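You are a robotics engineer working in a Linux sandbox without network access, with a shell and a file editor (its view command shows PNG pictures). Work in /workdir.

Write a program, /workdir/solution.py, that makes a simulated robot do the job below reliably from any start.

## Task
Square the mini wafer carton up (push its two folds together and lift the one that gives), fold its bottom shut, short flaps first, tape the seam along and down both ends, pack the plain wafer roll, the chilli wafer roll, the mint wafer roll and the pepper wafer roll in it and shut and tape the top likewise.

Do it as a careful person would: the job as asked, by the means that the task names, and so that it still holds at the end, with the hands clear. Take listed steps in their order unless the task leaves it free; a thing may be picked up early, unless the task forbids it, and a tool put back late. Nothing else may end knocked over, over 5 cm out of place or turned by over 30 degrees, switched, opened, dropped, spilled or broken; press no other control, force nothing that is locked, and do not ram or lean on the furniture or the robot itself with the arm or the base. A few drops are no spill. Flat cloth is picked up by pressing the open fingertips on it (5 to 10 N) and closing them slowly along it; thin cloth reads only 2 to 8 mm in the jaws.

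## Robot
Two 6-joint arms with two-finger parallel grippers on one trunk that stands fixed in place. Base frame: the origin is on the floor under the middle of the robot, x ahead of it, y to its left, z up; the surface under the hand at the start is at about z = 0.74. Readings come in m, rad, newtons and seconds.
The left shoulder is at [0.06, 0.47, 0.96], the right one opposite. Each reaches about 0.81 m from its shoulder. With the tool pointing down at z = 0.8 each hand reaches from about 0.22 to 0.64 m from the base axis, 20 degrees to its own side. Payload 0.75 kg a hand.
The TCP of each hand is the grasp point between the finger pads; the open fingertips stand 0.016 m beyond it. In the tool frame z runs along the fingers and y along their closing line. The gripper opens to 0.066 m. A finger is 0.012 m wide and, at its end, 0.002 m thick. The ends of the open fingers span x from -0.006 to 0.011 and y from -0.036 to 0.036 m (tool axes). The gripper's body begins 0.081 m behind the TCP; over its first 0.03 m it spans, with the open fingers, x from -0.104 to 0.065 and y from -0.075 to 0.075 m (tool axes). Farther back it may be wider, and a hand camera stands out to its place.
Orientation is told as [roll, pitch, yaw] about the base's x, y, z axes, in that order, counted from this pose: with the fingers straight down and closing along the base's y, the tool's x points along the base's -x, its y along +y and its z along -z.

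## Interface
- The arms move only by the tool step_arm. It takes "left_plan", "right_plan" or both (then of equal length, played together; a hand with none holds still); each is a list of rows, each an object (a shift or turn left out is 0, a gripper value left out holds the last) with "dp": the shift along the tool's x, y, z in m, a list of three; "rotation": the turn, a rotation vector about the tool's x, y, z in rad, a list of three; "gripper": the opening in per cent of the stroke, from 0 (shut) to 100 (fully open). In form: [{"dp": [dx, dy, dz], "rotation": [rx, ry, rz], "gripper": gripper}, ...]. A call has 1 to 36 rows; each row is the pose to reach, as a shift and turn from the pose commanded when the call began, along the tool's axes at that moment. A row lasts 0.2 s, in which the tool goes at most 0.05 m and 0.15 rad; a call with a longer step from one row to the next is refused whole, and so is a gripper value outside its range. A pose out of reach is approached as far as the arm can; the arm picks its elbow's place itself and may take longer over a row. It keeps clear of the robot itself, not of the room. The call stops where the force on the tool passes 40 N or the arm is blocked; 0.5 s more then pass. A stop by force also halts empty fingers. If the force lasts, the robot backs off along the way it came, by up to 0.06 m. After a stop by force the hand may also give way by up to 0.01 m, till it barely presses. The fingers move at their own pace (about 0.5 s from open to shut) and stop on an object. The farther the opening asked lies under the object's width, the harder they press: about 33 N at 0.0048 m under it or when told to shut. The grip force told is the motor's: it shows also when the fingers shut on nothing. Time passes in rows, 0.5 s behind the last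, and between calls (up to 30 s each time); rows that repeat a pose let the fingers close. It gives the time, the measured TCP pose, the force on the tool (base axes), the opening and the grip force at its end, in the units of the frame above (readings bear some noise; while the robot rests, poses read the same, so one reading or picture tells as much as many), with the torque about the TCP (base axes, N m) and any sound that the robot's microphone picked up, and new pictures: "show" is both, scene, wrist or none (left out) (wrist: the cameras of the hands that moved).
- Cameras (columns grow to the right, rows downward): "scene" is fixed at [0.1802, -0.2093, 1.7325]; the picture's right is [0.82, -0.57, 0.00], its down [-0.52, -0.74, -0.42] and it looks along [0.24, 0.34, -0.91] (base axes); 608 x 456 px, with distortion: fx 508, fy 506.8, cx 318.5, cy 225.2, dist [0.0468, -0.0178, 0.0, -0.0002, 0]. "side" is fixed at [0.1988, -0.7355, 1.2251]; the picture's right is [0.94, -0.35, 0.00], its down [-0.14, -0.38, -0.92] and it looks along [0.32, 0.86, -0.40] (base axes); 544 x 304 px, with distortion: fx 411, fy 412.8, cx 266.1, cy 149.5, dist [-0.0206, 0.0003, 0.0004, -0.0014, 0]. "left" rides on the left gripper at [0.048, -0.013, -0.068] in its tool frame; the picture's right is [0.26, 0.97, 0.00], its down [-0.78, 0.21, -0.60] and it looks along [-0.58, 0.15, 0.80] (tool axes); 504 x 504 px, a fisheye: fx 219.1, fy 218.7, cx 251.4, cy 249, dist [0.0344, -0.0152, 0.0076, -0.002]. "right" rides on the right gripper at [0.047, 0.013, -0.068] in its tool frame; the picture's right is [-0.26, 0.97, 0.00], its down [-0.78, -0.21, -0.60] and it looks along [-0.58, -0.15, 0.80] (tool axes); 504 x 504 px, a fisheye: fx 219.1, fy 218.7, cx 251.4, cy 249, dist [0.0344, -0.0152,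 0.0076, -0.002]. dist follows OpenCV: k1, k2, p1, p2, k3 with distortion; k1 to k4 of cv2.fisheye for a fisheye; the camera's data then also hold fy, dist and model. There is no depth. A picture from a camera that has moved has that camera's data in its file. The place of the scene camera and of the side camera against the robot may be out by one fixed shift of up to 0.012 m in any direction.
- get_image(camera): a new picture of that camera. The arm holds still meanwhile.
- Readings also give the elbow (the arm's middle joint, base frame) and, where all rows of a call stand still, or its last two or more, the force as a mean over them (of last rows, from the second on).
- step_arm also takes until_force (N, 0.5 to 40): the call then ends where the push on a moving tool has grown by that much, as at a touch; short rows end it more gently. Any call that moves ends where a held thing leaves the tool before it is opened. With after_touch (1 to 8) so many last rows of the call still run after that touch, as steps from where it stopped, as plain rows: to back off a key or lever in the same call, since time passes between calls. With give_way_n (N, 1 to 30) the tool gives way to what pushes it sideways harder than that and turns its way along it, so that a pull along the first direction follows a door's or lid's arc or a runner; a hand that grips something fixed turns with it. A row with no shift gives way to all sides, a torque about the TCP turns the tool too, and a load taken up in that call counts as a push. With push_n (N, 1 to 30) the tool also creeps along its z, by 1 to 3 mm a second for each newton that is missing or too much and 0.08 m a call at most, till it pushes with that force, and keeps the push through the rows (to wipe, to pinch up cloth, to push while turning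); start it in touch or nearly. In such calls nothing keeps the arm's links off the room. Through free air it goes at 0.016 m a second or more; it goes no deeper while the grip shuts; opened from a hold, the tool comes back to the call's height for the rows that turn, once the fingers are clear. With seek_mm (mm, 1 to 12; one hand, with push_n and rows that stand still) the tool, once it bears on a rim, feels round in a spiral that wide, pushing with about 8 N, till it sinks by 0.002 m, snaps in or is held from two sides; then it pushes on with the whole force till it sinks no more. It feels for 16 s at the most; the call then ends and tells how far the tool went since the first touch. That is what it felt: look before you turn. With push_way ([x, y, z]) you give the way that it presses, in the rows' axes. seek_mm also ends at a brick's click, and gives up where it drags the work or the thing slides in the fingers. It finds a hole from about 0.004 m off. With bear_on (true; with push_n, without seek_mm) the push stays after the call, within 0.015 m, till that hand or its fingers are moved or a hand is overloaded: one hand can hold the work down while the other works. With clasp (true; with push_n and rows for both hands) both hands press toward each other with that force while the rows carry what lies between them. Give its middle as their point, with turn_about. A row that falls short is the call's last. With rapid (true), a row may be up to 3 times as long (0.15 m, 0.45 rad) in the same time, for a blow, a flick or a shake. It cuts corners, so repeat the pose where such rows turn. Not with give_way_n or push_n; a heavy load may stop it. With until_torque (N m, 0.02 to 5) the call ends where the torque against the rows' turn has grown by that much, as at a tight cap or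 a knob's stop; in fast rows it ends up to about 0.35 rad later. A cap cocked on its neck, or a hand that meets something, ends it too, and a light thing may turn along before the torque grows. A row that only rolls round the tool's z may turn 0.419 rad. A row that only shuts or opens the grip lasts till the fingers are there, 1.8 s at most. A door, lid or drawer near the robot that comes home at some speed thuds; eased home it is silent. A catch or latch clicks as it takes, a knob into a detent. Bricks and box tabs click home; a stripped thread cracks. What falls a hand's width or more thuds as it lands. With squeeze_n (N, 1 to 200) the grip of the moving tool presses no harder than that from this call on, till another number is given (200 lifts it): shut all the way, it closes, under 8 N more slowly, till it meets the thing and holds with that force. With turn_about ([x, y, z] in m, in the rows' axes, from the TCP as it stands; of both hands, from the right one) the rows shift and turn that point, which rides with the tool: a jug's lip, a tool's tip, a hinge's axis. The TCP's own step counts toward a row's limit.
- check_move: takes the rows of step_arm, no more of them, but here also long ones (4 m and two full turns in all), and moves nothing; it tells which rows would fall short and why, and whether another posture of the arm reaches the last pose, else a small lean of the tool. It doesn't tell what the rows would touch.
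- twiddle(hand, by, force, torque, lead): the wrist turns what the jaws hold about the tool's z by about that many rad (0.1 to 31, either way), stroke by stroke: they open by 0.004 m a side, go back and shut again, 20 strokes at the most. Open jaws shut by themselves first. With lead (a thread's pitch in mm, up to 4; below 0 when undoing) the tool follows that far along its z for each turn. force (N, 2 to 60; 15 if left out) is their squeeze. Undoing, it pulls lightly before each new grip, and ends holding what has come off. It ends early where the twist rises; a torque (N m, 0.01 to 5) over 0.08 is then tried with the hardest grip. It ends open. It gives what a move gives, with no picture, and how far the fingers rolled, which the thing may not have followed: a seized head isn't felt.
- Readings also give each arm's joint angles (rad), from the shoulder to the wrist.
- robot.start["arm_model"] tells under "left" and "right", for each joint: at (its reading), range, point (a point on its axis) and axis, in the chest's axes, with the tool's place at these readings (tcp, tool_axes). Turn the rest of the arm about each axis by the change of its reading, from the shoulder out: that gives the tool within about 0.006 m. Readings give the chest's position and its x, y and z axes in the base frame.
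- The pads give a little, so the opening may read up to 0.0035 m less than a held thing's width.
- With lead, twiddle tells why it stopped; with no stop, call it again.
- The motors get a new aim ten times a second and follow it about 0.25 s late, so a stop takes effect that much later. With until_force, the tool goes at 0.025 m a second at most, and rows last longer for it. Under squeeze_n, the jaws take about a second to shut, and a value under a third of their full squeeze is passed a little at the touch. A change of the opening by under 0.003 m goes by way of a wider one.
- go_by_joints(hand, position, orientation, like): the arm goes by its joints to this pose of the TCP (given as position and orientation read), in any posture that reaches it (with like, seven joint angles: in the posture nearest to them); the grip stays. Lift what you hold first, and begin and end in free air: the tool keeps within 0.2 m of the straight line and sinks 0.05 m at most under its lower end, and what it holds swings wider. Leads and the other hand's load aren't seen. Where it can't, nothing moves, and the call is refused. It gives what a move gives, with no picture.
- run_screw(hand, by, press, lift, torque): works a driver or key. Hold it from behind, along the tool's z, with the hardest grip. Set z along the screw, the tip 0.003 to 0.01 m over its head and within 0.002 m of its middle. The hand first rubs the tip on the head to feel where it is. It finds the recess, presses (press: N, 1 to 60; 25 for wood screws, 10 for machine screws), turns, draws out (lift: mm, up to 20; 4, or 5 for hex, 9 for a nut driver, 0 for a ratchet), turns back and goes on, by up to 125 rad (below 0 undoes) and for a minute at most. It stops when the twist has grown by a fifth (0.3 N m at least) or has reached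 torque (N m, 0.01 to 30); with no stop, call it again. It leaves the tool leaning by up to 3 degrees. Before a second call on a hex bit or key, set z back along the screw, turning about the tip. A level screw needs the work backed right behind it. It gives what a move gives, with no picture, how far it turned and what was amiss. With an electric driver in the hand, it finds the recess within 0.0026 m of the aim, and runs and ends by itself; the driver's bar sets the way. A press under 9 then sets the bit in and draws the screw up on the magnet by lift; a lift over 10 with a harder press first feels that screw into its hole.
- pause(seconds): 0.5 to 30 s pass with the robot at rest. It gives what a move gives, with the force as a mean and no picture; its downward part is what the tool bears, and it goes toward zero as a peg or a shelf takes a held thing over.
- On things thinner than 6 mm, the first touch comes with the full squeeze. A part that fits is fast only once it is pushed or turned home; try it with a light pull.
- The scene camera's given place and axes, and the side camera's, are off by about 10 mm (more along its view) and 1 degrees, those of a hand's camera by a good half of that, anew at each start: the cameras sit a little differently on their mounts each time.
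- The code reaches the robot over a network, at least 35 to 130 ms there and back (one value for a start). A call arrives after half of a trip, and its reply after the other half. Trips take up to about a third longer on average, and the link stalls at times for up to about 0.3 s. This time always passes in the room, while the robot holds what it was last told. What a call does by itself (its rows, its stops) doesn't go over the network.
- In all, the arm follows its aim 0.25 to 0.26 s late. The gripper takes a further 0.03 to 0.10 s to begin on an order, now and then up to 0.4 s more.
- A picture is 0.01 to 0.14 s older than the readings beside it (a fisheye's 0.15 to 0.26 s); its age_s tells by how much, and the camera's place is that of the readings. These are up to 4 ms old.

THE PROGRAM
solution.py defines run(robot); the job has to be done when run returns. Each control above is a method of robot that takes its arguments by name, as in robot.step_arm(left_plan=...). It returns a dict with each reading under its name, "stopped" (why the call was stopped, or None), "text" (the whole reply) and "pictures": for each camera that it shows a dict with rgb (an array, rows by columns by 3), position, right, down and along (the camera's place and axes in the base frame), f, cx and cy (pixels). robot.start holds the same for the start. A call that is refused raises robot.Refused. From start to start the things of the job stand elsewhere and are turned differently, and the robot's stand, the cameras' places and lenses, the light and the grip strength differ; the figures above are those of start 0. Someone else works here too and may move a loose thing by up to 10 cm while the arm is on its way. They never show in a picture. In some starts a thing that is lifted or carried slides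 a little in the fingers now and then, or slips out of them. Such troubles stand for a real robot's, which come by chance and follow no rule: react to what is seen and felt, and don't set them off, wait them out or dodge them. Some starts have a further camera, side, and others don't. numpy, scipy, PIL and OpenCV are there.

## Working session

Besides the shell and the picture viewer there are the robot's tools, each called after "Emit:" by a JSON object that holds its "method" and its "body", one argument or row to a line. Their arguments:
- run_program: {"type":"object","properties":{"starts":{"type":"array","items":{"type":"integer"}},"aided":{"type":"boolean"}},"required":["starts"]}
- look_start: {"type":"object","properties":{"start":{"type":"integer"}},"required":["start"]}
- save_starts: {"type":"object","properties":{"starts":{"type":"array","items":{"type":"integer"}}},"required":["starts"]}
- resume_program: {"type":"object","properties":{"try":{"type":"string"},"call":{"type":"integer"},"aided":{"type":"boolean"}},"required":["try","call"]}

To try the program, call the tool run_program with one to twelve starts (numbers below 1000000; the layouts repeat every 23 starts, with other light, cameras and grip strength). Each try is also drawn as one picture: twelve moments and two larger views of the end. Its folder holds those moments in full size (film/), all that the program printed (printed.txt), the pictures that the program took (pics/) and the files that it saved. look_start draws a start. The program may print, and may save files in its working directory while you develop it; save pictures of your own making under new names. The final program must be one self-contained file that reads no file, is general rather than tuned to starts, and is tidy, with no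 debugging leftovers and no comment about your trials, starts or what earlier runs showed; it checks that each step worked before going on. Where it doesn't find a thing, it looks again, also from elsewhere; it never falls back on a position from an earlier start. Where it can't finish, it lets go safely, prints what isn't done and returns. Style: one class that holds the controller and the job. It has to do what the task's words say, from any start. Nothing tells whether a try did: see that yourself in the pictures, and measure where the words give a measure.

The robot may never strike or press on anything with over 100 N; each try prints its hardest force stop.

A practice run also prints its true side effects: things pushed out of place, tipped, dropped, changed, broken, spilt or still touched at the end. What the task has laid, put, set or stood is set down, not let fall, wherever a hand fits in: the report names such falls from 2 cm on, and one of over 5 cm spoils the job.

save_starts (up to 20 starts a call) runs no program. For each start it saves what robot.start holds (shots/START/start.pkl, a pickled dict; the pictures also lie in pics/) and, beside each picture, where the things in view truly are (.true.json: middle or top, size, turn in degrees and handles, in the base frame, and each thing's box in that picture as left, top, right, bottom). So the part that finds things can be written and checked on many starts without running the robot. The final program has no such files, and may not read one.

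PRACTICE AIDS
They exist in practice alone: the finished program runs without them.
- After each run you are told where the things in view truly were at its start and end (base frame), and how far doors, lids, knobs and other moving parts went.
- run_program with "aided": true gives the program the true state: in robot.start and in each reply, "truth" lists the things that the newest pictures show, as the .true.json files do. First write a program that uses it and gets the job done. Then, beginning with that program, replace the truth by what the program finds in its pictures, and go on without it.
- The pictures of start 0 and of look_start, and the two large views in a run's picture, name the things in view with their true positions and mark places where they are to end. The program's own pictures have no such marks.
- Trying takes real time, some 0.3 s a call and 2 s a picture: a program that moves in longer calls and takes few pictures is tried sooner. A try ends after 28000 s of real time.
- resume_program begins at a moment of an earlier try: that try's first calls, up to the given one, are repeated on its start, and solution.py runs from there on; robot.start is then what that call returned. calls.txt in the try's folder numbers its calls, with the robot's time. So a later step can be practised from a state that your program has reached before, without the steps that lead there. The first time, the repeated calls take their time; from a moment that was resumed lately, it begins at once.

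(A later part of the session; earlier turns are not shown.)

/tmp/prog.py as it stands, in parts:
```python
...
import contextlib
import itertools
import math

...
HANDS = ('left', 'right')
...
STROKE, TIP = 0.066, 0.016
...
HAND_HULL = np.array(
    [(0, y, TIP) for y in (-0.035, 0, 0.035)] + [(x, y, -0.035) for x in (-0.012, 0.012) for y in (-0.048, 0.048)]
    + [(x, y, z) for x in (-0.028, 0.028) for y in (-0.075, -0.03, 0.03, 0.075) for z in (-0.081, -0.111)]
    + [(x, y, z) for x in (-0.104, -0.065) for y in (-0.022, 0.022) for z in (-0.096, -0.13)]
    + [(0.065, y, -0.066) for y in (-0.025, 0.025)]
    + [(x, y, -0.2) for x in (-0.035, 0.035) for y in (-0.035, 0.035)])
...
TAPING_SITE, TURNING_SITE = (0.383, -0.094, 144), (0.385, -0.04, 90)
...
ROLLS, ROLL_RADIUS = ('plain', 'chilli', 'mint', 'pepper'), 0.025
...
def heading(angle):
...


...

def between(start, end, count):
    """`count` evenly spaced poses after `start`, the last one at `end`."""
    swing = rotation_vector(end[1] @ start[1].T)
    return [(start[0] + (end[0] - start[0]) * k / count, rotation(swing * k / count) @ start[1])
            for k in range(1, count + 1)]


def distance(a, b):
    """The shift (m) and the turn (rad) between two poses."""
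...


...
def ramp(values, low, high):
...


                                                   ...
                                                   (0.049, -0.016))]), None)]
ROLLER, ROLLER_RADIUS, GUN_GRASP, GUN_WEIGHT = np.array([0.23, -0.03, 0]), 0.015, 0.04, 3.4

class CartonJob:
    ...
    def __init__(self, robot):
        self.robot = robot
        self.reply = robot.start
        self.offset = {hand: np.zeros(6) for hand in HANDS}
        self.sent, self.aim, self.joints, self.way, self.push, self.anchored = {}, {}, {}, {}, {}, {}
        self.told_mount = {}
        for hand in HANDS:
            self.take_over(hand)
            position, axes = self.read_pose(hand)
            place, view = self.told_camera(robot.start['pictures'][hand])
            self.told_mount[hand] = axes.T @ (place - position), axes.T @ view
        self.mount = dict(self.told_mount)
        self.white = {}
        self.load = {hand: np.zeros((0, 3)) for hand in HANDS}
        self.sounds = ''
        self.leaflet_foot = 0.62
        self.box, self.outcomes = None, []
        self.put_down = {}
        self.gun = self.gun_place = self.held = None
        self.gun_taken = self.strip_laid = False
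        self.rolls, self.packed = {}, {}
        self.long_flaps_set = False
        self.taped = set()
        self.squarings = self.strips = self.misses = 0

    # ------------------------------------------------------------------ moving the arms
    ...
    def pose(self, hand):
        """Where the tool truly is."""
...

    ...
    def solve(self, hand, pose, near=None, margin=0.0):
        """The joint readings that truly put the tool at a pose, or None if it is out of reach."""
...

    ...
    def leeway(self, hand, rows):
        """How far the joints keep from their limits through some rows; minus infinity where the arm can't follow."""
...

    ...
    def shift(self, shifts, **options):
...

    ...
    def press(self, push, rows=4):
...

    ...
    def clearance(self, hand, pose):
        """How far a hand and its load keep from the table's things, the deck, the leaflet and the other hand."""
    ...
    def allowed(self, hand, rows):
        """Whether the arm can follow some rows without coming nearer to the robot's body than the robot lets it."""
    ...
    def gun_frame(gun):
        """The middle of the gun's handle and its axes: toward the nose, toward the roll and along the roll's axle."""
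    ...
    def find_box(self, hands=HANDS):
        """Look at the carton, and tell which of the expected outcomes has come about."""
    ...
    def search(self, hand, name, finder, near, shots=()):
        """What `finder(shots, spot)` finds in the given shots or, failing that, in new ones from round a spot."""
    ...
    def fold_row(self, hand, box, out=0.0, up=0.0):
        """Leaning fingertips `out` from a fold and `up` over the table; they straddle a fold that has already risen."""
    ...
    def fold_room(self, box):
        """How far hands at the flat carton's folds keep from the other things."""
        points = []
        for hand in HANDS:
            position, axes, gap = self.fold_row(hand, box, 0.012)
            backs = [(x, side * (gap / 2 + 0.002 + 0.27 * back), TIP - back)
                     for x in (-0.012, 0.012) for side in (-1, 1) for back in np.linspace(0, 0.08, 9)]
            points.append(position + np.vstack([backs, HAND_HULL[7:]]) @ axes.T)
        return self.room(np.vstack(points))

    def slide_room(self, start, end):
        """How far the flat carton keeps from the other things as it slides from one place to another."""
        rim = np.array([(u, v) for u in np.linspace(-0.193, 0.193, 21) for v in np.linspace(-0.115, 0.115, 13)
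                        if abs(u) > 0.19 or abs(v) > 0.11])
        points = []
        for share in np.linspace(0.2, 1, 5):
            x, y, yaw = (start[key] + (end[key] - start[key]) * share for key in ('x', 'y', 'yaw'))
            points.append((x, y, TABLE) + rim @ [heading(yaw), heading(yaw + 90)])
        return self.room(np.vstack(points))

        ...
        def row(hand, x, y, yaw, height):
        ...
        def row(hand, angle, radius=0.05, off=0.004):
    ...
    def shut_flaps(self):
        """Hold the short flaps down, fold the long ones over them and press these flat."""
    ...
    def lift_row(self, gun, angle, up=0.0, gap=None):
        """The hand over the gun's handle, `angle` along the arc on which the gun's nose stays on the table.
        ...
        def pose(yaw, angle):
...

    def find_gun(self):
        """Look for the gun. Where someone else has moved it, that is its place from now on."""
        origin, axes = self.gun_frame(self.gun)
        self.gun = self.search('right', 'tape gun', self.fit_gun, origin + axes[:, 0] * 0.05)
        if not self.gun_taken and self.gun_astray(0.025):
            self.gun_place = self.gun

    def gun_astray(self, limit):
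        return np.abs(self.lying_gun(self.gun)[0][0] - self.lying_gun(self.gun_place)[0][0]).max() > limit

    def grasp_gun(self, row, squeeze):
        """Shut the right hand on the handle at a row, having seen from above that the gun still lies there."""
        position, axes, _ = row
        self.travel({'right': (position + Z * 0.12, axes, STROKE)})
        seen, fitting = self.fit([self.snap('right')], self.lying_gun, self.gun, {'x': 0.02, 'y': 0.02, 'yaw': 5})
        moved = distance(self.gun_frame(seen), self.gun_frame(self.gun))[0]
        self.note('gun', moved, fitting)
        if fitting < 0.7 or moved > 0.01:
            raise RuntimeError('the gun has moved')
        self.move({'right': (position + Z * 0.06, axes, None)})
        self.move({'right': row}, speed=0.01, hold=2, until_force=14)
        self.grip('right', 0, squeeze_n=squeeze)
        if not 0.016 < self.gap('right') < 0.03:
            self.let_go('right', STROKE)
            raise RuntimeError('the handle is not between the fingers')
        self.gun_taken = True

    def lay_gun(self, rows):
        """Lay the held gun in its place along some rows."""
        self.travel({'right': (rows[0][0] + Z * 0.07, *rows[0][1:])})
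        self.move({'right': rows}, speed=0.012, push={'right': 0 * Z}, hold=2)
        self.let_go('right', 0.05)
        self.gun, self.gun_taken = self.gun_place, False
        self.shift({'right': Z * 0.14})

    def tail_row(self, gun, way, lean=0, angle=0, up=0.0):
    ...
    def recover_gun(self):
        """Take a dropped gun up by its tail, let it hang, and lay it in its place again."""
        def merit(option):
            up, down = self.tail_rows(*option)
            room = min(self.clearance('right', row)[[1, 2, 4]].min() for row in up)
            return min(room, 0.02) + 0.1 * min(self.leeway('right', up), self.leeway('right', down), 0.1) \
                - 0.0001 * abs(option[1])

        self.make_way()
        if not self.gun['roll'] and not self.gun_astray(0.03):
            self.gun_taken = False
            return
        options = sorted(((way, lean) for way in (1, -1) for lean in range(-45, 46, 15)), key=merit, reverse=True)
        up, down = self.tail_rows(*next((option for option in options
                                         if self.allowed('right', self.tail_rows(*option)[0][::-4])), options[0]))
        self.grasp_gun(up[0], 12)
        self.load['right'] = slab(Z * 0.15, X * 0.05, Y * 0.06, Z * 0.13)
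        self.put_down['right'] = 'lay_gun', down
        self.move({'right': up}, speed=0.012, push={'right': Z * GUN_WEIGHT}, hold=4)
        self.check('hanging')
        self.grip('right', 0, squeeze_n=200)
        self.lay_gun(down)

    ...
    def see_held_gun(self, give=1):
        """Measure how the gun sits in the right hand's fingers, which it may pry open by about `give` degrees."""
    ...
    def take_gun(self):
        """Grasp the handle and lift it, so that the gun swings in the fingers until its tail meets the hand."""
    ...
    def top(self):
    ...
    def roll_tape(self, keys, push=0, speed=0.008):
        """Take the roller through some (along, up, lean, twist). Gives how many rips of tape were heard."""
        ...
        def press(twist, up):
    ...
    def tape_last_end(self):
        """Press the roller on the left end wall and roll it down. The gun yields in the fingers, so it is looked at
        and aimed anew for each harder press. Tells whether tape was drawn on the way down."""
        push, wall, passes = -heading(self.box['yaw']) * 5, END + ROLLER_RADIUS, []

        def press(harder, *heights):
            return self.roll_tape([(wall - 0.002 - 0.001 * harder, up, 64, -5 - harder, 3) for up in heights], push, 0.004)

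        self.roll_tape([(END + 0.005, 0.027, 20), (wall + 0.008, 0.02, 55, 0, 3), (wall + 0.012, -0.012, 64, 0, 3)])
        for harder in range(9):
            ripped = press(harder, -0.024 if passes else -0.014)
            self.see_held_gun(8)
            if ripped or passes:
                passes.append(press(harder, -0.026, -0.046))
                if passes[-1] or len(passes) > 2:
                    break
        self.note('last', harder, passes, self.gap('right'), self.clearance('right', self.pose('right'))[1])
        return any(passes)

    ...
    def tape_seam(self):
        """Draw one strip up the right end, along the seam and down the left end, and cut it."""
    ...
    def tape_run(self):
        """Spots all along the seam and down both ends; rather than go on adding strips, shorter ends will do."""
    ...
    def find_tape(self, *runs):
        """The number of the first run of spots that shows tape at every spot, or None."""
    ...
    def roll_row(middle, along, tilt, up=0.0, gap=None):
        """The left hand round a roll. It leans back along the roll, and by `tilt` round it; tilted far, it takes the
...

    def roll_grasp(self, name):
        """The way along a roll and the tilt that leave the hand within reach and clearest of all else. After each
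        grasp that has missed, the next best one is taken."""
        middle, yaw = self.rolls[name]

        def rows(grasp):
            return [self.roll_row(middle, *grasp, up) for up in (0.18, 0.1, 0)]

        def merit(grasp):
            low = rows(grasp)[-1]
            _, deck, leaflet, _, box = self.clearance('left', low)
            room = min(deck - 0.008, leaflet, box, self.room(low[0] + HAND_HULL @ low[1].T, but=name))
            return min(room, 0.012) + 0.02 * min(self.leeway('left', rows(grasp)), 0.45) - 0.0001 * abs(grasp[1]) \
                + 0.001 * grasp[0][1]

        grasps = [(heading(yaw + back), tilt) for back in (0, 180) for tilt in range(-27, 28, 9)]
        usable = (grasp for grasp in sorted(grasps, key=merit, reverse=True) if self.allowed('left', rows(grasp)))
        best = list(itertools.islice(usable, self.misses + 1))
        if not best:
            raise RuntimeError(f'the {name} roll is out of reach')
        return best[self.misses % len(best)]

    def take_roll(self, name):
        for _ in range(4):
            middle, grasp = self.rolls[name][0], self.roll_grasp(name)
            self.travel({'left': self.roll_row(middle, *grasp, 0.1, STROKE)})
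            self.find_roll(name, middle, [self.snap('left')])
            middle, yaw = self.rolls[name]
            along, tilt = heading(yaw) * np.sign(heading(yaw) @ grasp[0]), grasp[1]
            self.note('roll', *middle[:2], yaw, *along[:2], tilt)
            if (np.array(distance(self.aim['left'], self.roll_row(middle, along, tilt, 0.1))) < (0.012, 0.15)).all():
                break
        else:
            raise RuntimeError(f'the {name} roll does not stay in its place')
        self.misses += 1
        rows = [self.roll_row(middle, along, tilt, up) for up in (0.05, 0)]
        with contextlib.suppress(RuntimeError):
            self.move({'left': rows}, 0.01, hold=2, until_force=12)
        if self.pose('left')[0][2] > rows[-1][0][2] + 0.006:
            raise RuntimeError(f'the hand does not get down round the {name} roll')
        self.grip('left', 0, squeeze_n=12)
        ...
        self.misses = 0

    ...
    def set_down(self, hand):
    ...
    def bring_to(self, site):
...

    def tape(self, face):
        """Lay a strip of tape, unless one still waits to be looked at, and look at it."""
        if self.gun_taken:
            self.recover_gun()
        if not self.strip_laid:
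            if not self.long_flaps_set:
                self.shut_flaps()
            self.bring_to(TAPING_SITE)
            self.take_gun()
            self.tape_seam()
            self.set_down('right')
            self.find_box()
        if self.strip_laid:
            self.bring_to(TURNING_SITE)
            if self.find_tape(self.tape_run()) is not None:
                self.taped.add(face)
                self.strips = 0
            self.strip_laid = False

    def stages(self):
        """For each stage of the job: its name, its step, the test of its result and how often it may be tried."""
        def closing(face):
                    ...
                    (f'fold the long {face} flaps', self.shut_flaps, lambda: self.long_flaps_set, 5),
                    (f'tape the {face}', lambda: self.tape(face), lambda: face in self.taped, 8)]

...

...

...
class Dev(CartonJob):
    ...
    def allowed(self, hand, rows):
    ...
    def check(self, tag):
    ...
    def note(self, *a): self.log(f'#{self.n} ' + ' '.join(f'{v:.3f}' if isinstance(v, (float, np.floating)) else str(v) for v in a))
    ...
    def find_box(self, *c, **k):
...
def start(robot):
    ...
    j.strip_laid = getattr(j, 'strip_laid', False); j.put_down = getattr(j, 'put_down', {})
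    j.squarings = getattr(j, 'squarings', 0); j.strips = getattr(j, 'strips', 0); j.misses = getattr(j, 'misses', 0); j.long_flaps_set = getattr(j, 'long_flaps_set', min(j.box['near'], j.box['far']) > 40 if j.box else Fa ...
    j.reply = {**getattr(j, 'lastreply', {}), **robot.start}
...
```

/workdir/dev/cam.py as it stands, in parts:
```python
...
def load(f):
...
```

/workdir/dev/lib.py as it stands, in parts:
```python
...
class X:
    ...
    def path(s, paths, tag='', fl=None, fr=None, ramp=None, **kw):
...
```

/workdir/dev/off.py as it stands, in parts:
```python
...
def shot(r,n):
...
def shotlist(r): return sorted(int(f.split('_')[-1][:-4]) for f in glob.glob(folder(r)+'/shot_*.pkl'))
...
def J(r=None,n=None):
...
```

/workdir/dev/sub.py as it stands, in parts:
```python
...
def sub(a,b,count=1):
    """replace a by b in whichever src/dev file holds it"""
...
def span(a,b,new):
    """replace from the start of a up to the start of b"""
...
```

```bash
cd /workdir; for r in runs/105_start10 runs/105_start14 runs/106_start6 runs/106_start3 runs/106_start28; do echo $r; grep fit_gun $r/notes.txt | tr '\n' ';'; echo; done; cat > /tmp/q.py <<'EOF'
import sys; sys.path.insert(0,'/workdir/dev')
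from off import *
for r in ('105_start10','105_start14','106_start6','106_start3','106_start28'):
    j=J(r); g=j.gun_place; row=j.lift_row(g,0); print(r,{k:round(float(v),3) for k,v in g.items()},'hand yaw %.0f'%np.degrees(np.arctan2(row[1][1,0],row[1][0,0])), np.round(j.solve('right',row),2), np.round(j.solve('right',j.lift_row(g,50)),2))
    last=None
    for n in shotlist(r):
        T=shot(r,n)['T']
        if 'red tape gun' in T:
            t=T['red tape gun']; c=(*t['centre'],t['yaw'])
            if c!=last and c[2]<0.772: print('   ',n,c)
            last=c
EOF
python /tmp/q.py
```

```text
runs/105_start10
#35 fit_gun 0.875 0.307 -0.411 11.040 0;#124 fit_gun 0.994 0.309 -0.432 16.229 0;#325 fit_gun 0.983 0.313 -0.422 -0.547 0;
runs/105_start14
#35 fit_gun 0.924 0.302 -0.412 10.222 0;#124 fit_gun 0.994 0.299 -0.413 10.460 0;#333 fit_gun 0.994 0.309 -0.408 2.246 0;
runs/106_start6
#35 fit_gun 0.834 0.402 -0.415 10.389 0;#124 fit_gun 0.985 0.401 -0.409 10.164 0;#210 fit_gun 0.981 0.412 -0.410 -1.684 0;#424 fit_gun 0.980 0.412 -0.409 -3.300 0;#518 fit_gun 0.983 0.413 -0.411 -1.389 0;
runs/106_start3
#35 fit_gun 0.880 0.349 -0.414 10.444 0;#124 fit_gun 0.991 0.350 -0.410 9.775 0;#325 fit_gun 0.991 0.351 -0.407 -1.547 0;
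runs/106_start28
#35 fit_gun 0.903 0.298 -0.411 9.905 0;#124 fit_gun 0.992 0.297 -0.415 9.610 0;#325 fit_gun 0.992 0.300 -0.411 4.817 0;
105_start10 {'x': 0.313, 'y': -0.422, 'z': 0.769, 'yaw': -0.547, 'pitch': 0.0, 'roll': 0.0} hand yaw -1 [ 0.16  0.32  2.32 -0.02  0.53 -2.98] [ 0.13  0.13  1.9  -0.02  1.13 -3.01]
    5 (0.384, -0.376, 0.769, 10.0)
    84 (0.385, -0.393, 0.769, 16.0)
    181 (0.396, -0.408, 0.769, -1.0)
    373 (0.403, -0.408, 0.769, -2.0)
105_start14 {'x': 0.302, 'y': -0.412, 'z': 0.769, 'yaw': 10.222, 'pitch': 0.0, 'roll': 0.0} hand yaw 3 [ 0.24  0.3   2.34 -0.02  0.5  -2.97] [ 0.21  0.11  1.92 -0.02  1.11 -3.01]
    5 (0.384, -0.376, 0.769, 10.0)
    84 (0.384, -0.377, 0.769, 10.0)
    177 (0.399, -0.385, 0.769, 2.0)
    386 (0.399, -0.384, 0.769, 2.0)
106_start6 {'x': 0.402, 'y': -0.415, 'z': 0.769, 'yaw': 10.389, 'pitch': 0.0, 'roll': 0.0} hand yaw -2 [ 0.16  0.5   1.95 -0.    0.69 -2.97] [ 0.13  0.41  1.49 -0.    1.25 -3.  ]
    5 (0.484, -0.376, 0.769, 10.0)
    180 (0.5, -0.395, 0.769, -2.0)
    268 (0.501, -0.396, 0.769, -4.0)
    479 (0.502, -0.395, 0.769, -2.0)
    573 (0.503, -0.396, 0.769, -3.0)
106_start3 {'x': 0.349, 'y': -0.414, 'z': 0.769, 'yaw': 10.444, 'pitch': 0.0, 'roll': 0.0} hand yaw -2 [ 0.19  0.39  2.17  0.01  0.59 -2.97] [ 0.15  0.24  1.74  0.01  1.16 -3.01]
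    5 (0.434, -0.376, 0.769, 10.0)
    181 (0.44, -0.391, 0.769, -1.0)
    370 (0.441, -0.39, 0.769, -2.0)
106_start28 {'x': 0.298, 'y': -0.411, 'z': 0.769, 'yaw': 9.905, 'pitch': 0.0, 'roll': 0.0} hand yaw 5 [ 0.22  0.28  2.36  0.07  0.48 -2.98] [ 0.19  0.08  1.94  0.07  1.1  -3.01]
    5 (0.384, -0.376, 0.769, 10.0)
    181 (0.39, -0.379, 0.769, 5.0)
    370 (0.39, -0.379, 0.769, 5.0)
```

```bash
cd /workdir; PYTHONPATH=dev python - <<'EOF'
from sub import *
span("    def find_gun(self):","    def grasp_gun(self",'''    def find_gun(self):
        """Look for the gun. Where someone else has moved it, that is its place from now on."""
        last, (origin, axes) = self.gun, self.gun_frame(self.gun)
        self.gun = self.search('right', 'tape gun', self.fit_gun, origin + axes[:, 0] * 0.05)
        if not self.gun_taken and self.gun_astray(last, 0.022, 10):
            self.gun_place = self.gun

    def gun_astray(self, place, shift=0.033, swing=22):
        """Whether the gun's middle lies more than `shift` from a place, or is turned by more than `swing`."""
        poses = [(origin + axes[:, 0] * GUN_MIDDLE, axes) for origin, axes in map(self.gun_frame, (self.gun, place))]
        return bool((np.array(distance(*poses)) > (shift, math.radians(swing))).any())

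''')
sub('''        """Lay the held gun in its place along some rows."""''','''        """Lay the held gun in its place along some rows, and see that it lies there."""''')
sub('''        self.gun, self.gun_taken = self.gun_place, False
        self.shift({'right': Z * 0.14})
''','''        self.gun = self.gun_place
        self.shift({'right': Z * 0.14})
        self.find_gun()
        self.gun_taken = self.gun_astray(self.gun_place)
''')
sub("        if not self.gun['roll'] and not self.gun_astray(0.03):","        if not self.gun_astray(self.gun_place):")
sub("ROLLER, ROLLER_RADIUS, GUN_GRASP, GUN_WEIGHT = np.array([0.23, -0.03, 0]), 0.015, 0.04, 3.4",
    "ROLLER, ROLLER_RADIUS = np.array([0.23, -0.03, 0]), 0.015\nGUN_GRASP, GUN_MIDDLE, GUN_WEIGHT = 0.04, 0.089, 3.4")
span("    def tape(self, face):","    def stages(self):",'''    def tape(self, face):
        """The next step toward a taped seam: put a dropped gun back, lay a strip of tape, or look at that strip."""
        if self.gun_taken:
            self.recover_gun()
        elif not self.strip_laid:
            if not self.long_flaps_set:
                self.shut_flaps()
            self.bring_to(TAPING_SITE)
            self.take_gun()
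            self.tape_seam()
            self.set_down('right')
            self.find_box()
        else:
            self.bring_to(TURNING_SITE)
            if self.find_tape(self.tape_run()) is not None:
                self.taped.add(face)
                self.strips = 0
            self.strip_laid = False

''')
sub("lambda: face in self.taped, 8)","lambda: face in self.taped, 16)")
sub('''        def press(harder, *heights):
            return self.roll_tape([(wall - 0.002 - 0.001 * harder, up, 64, -5 - harder, 3) for up in heights], push, 0.004)
''','''        def press(harder, *heights):
            return self.roll_tape([(wall - 0.002 - 0.001 * harder, up, 64 - 3 * ramp(-up, 0.046, 0.058), -5 - harder, 3)
                                   for up in heights], push, 0.004)

        def roll_down(harder):
            rips = press(harder, -0.026, -0.046)
            self.see_held_gun(8)
            position, axes = self.pose('right')
            short = (position + axes @ self.load['right'][-1] - self.top())[2] + 0.045
            self.note('short', short)
            self.check('down')
            return rips + (press(harder, -0.05 - min(short, 0.01)) if short > 0 else 0)
''')
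sub("passes.append(press(harder, -0.026, -0.046))","passes.append(roll_down(harder))\n                self.check('end')")
sub('''def between(start, end, count):''','''def hand_outline(row):
    """Points on the backs of a hand's fingers and round its body."""
    position, axes, gap = row
    backs = [(x, side * (gap / 2 + 0.002 + 0.27 * back), TIP - back)
             for x in (-0.012, 0.012) for side in (-1, 1) for back in np.linspace(0, 0.08, 9)]
    return position + np.vstack([backs, HAND_HULL[7:]]) @ axes.T


def between(start, end, count):''')
span('''        points = []
        for hand in HANDS:
            position, axes, gap = self.fold_row(hand, box, 0.012)''','''
    def slide_room(''','''        return self.room(np.vstack([hand_outline(self.fold_row(hand, box, 0.012)) for hand in HANDS]))
''')
span("    def roll_grasp(self, name):","    def take_roll",'''    def roll_grasp(self, name):
        """The way along a roll and the tilt that leave the hand within reach and clearest of all else. Grasps like
        those that have just missed come last."""
        middle, yaw = self.rolls[name]

        def rows(grasp):
            return [self.roll_row(middle, *grasp, up, STROKE) for up in (0.18, 0.1, 0)]

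        def merit(grasp):
            (along, tilt), low = grasp, rows(grasp)[-1]
            _, deck, leaflet, _, box = self.clearance('left', low)
            room = min(deck - 0.008, leaflet, box, self.room(hand_outline(low), but=name), 0.01)
            misses = sum(along @ way > 0 and tilt == angle for way, angle in self.misses)
            return room + 0.02 * min(self.leeway('left', rows(grasp)), 0.45) - 0.0001 * abs(tilt) + 0.001 * along[1] \\
                - 0.01 * misses

        grasps = [(heading(yaw + back), tilt) for back in (0, 180) for tilt in range(-27, 28, 9)]
        for grasp in sorted(grasps, key=merit, reverse=True):
            if self.allowed('left', rows(grasp)):
                return grasp
        raise RuntimeError(f'the {name} roll is out of reach')

''')
sub("        self.misses += 1\n","        self.misses.append(grasp)\n")
sub("        self.misses = 0\n","        self.misses = []\n")
sub("self.squarings = self.strips = self.misses = 0","self.squarings = self.strips = 0")
sub("self.rolls, self.packed = {}, {}","self.rolls, self.packed, self.misses = {}, {}, []")
sub("import itertools\n","")
sub("j.misses = getattr(j, 'misses', 0);","j.misses = getattr(j, 'misses', []) or [];")
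EOF
cat > /tmp/q.py <<'EOF'
import sys; sys.path.insert(0,'/workdir/dev')
from off import *
for r,n in (('106_start46',204),('106_start6',304),('106_start28',202),('106_start3',202),('106_start24',245)):
    j=J(r,n); j.misses=[]; j.packed={}; out=r
    j.allowed=lambda h,rows: j.leeway(h,rows)>0 and j.clearance(h,rows[-1])[1]>0.016*(rows[-1][0][0]<0.24)
    for name in ROLLS:
        al,t=j.roll_grasp(name); row=j.roll_row(j.rolls[name][0],al,t,0,STROKE)
        out+=f" | {j.rolls[name][0][0]:.3f} {al[1]:+.0f} {t} room {j.room(hand_outline(row),but=name)*1000:.0f}"; j.packed[name]=0
    print(out)
EOF
python /tmp/q.py; grep -n "== " runs/106_start6/notes.txt | tail -4; grep -E "^#(4[2-5][0-9]) " runs/106_start6/moves.txt | cut -c1-60 | tr '\n' ';'
```

```text
106_start46 | 0.221 +1 18 room -6 | 0.299 +1 0 room 43 | 0.417 +1 0 room 26 | 0.517 +1 0 room 494
106_start6 | 0.342 +1 0 room 29 | 0.451 +1 -9 room 7 | 0.527 +1 -9 room 36 | 0.629 +1 -27 room 488
106_start28 | 0.252 +1 0 room 10 | 0.339 +1 0 room 11 | 0.427 +1 0 room 26 | 0.530 +1 -9 room 527
106_start3 | 0.289 +1 0 room 11 | 0.375 +1 0 room 11 | 0.464 +1 0 room 11 | 0.552 +1 -9 room 522
106_start24 | 0.282 +1 0 room 28 | 0.391 +1 -9 room 3 | 0.470 +1 0 room 16 | 0.559 +1 -9 room 478
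106:== pack the pepper roll #382 t=818
109:== fold the short top flaps #391 t=835
114:== fold the long top flaps #413 t=890
164:== tape the top #586 t=1272
#420 travel |l 387,61,1000 e=-0,-0,2 F=2,-2,-0 g=66/0 |r 391;#423 travel |r 491,-448,928 e=0,-2,0 F=-4,-0,0 g=66/0 ;#425 travel |r 451,-412,868 e=-1,-1,-2 F=3,1,1 g=66/0 ;#427 grasp_gun |r 452,-412,810 e=-1,-1,-0 F=2,0,3 g=66/0 ;#428 grasp_gun |r 451,-412,749 e=-1,-1,-1 F=-0,-0,2 g=66/0 ;#429 grasp_gun |r 451,-411,749 e=-1,0,-1 F=-1,0,3 g=22/17 ;#430 take_gun |r 524,-417,903 e=0,-2,-1 F=-5,-0,-5 g=22/17 ;#431 take_gun |r 524,-417,903 e=1,-2,-0 F=-5,-0,-4 g=22/18 ;#432 take_gun |r 525,-418,981 e=1,-3,-2 F=1,0,-6 g=22/18 ;#434 travel |r 579,-225,1065 e=1,-0,-3 F=2,0,-5 g=22/18 ;#435 travel |l 351,-67,918 e=-1,0,-3 F=-2,5,-0 g=59/0 ;#437 hold_seam |l 350,-68,867 e=-2,0,-1 F=1,-0,2 g=59/0 ;#438 hold_seam |l 350,-66,831 e=-2,2,4 F=-3,7,25 g=36/0 ;#439 hold_seam |l 350,-66,831 e=-2,2,4 F=-2,2,25 g=35/5 ;#441 tape_first_end |r 582,-230,967 e=0,-2,-0 F=-0,1,-2 g=22;#442 tape_first_end |r 566,-216,963 e=-3,2,-5 F=8,-1,-4 g=22;#443 tape_first_end |r 566,-215,946 e=-4,3,-2 F=2,-2,-2 g=22;#444 tape_first_end |r 566,-214,963 e=-4,4,-4 F=3,-1,-7 g=23;#445 tape_first_end |r 565,-214,947 e=-4,3,-1 F=4,-2,-2 g=23;#446 tape_first_end |r 565,-214,963 e=-4,3,-5 F=4,-0,-6 g=23;#447 tape_first_end |r 565,-214,947 e=-4,3,-1 F=4,-3,-1 g=23;#448 tape_first_end |r 566,-214,985 e=-3,3,-3 F=4,-1,-6 g=24;#449 tape_first_end |r 489,-152,1037 e=-0,0,-5 F=5,3,-3 g=22;#451 tape_along |r 489,-152,1029 e=-2,-2,-2 F=4,1,6 g=22/17 ;#452 tape_along |r 424,-100,1028 e=-1,-3,-3 F=4,2,1 g=22/18 ;#453 hold_edge |l 335,-54,877 e=-2,1,-1 F=3,-4,-2 g=32/0 ;#454 hold_edge |l 336,26,906 e=-1,1,-2 F=2,-4,-2 g=0/15 ;#455 hold_edge |l 419,-48,844 e=-0,1,-2 F=-4,4,0 g=0/16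 ;#456 hold_edge |l 418,-48,829 e=-1,1,-1 F=2,-1,17 g=0/16 ;#457 tape_along |r 289,11,1020 e=-4,-1,-11 F=-1,-4,-4 g=22/1;#458 tape_last_end |r 154,114,923 e=-2,-1,-0 F=1,-6,-4 g=22/;#459 tape_last_end |r 172,101,916 e=6,-5,-5 F=-3,8,-6 g=23/2;
```

```bash
cd /workdir; wc -l src/*.py; cat dev/b.py; cat dev/full.py; cat dev/e.py
```

```text
  205 src/0_head.py
  234 src/1_motion.py
  194 src/2_vision.py
  276 src/3_find.py
  174 src/4_square.py
  111 src/5_shut.py
  304 src/6_tape.py
  130 src/7_pack.py
  117 src/8_job.py
 1745 total
#!/usr/bin/env python3
"""b.py exp.py [run_folder_prefix call]: solution.py = src + harness + exp;  b.py: the clean program"""
import sys,glob,base64,zlib,subprocess,os
src=''.join(open(f).read() for f in sorted(glob.glob('/workdir/src/*.py')))
if len(sys.argv)>1:
    blob=''
    if len(sys.argv)>2:
        run=sorted(glob.glob(f'/workdir/runs/{sys.argv[2]}*'),key=len)[0]; blob=base64.b64encode(zlib.compress(open(f'{run}/state_{sys.argv[3]}.pkl','rb').read())).decode(); print(run)
    src+=open('/workdir/dev/harness.py').read()+open(sys.argv[1]).read()+f'\nBLOB={blob!r}\n'
compile(src,'solution.py','exec'); open('/workdir/solution.py','w').write(src); subprocess.run('date')
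def run(robot):
    j=start(robot); j.checking=False
    j.work()
def run(robot):
    j=start(robot); j.checking=True
    j.travel({h:j.rest_pose(h,STROKE) for h in HANDS})
    def probe(hand,rows):
        p,A=j.sent[hand]; plan=[]
        for row in rows:
            q=j.solve(hand,row)
            if q is None: return 'noIK'
            c=forward(hand,q); plan.append({'dp':(A.T@(c[0]-p)).tolist(),'rotation':rotation_vector(A.T@c[1]).tolist()})
        return robot.check_move(**{hand+'_plan':plan})['text']
    import re
    for y in (0.22,0.33):
      for x in (0.19,0.21,0.23,0.25):
        out=f'{x} {y}: '
        for al in (Y,-Y):
          for tilt in (0,12,24,36):
            rows=[j.roll_row(np.array([x,y,0.765]),al,tilt*al[1],up) for up in (0.12,0)]
            t=probe('left',rows); P=rows[1][0]+HAND_HULL@rows[1][1].T
            m=re.search(r'short by ([\d.]+)',t)
            out+=f" {j.clearance('left',rows[1])[1]*1000:.0f}:"+('ok' if 'every row' in t else ('B' if 'body' in t else 'x')+(m[1][2:] if m else ''))
          out+=' |'
        print(out)
```

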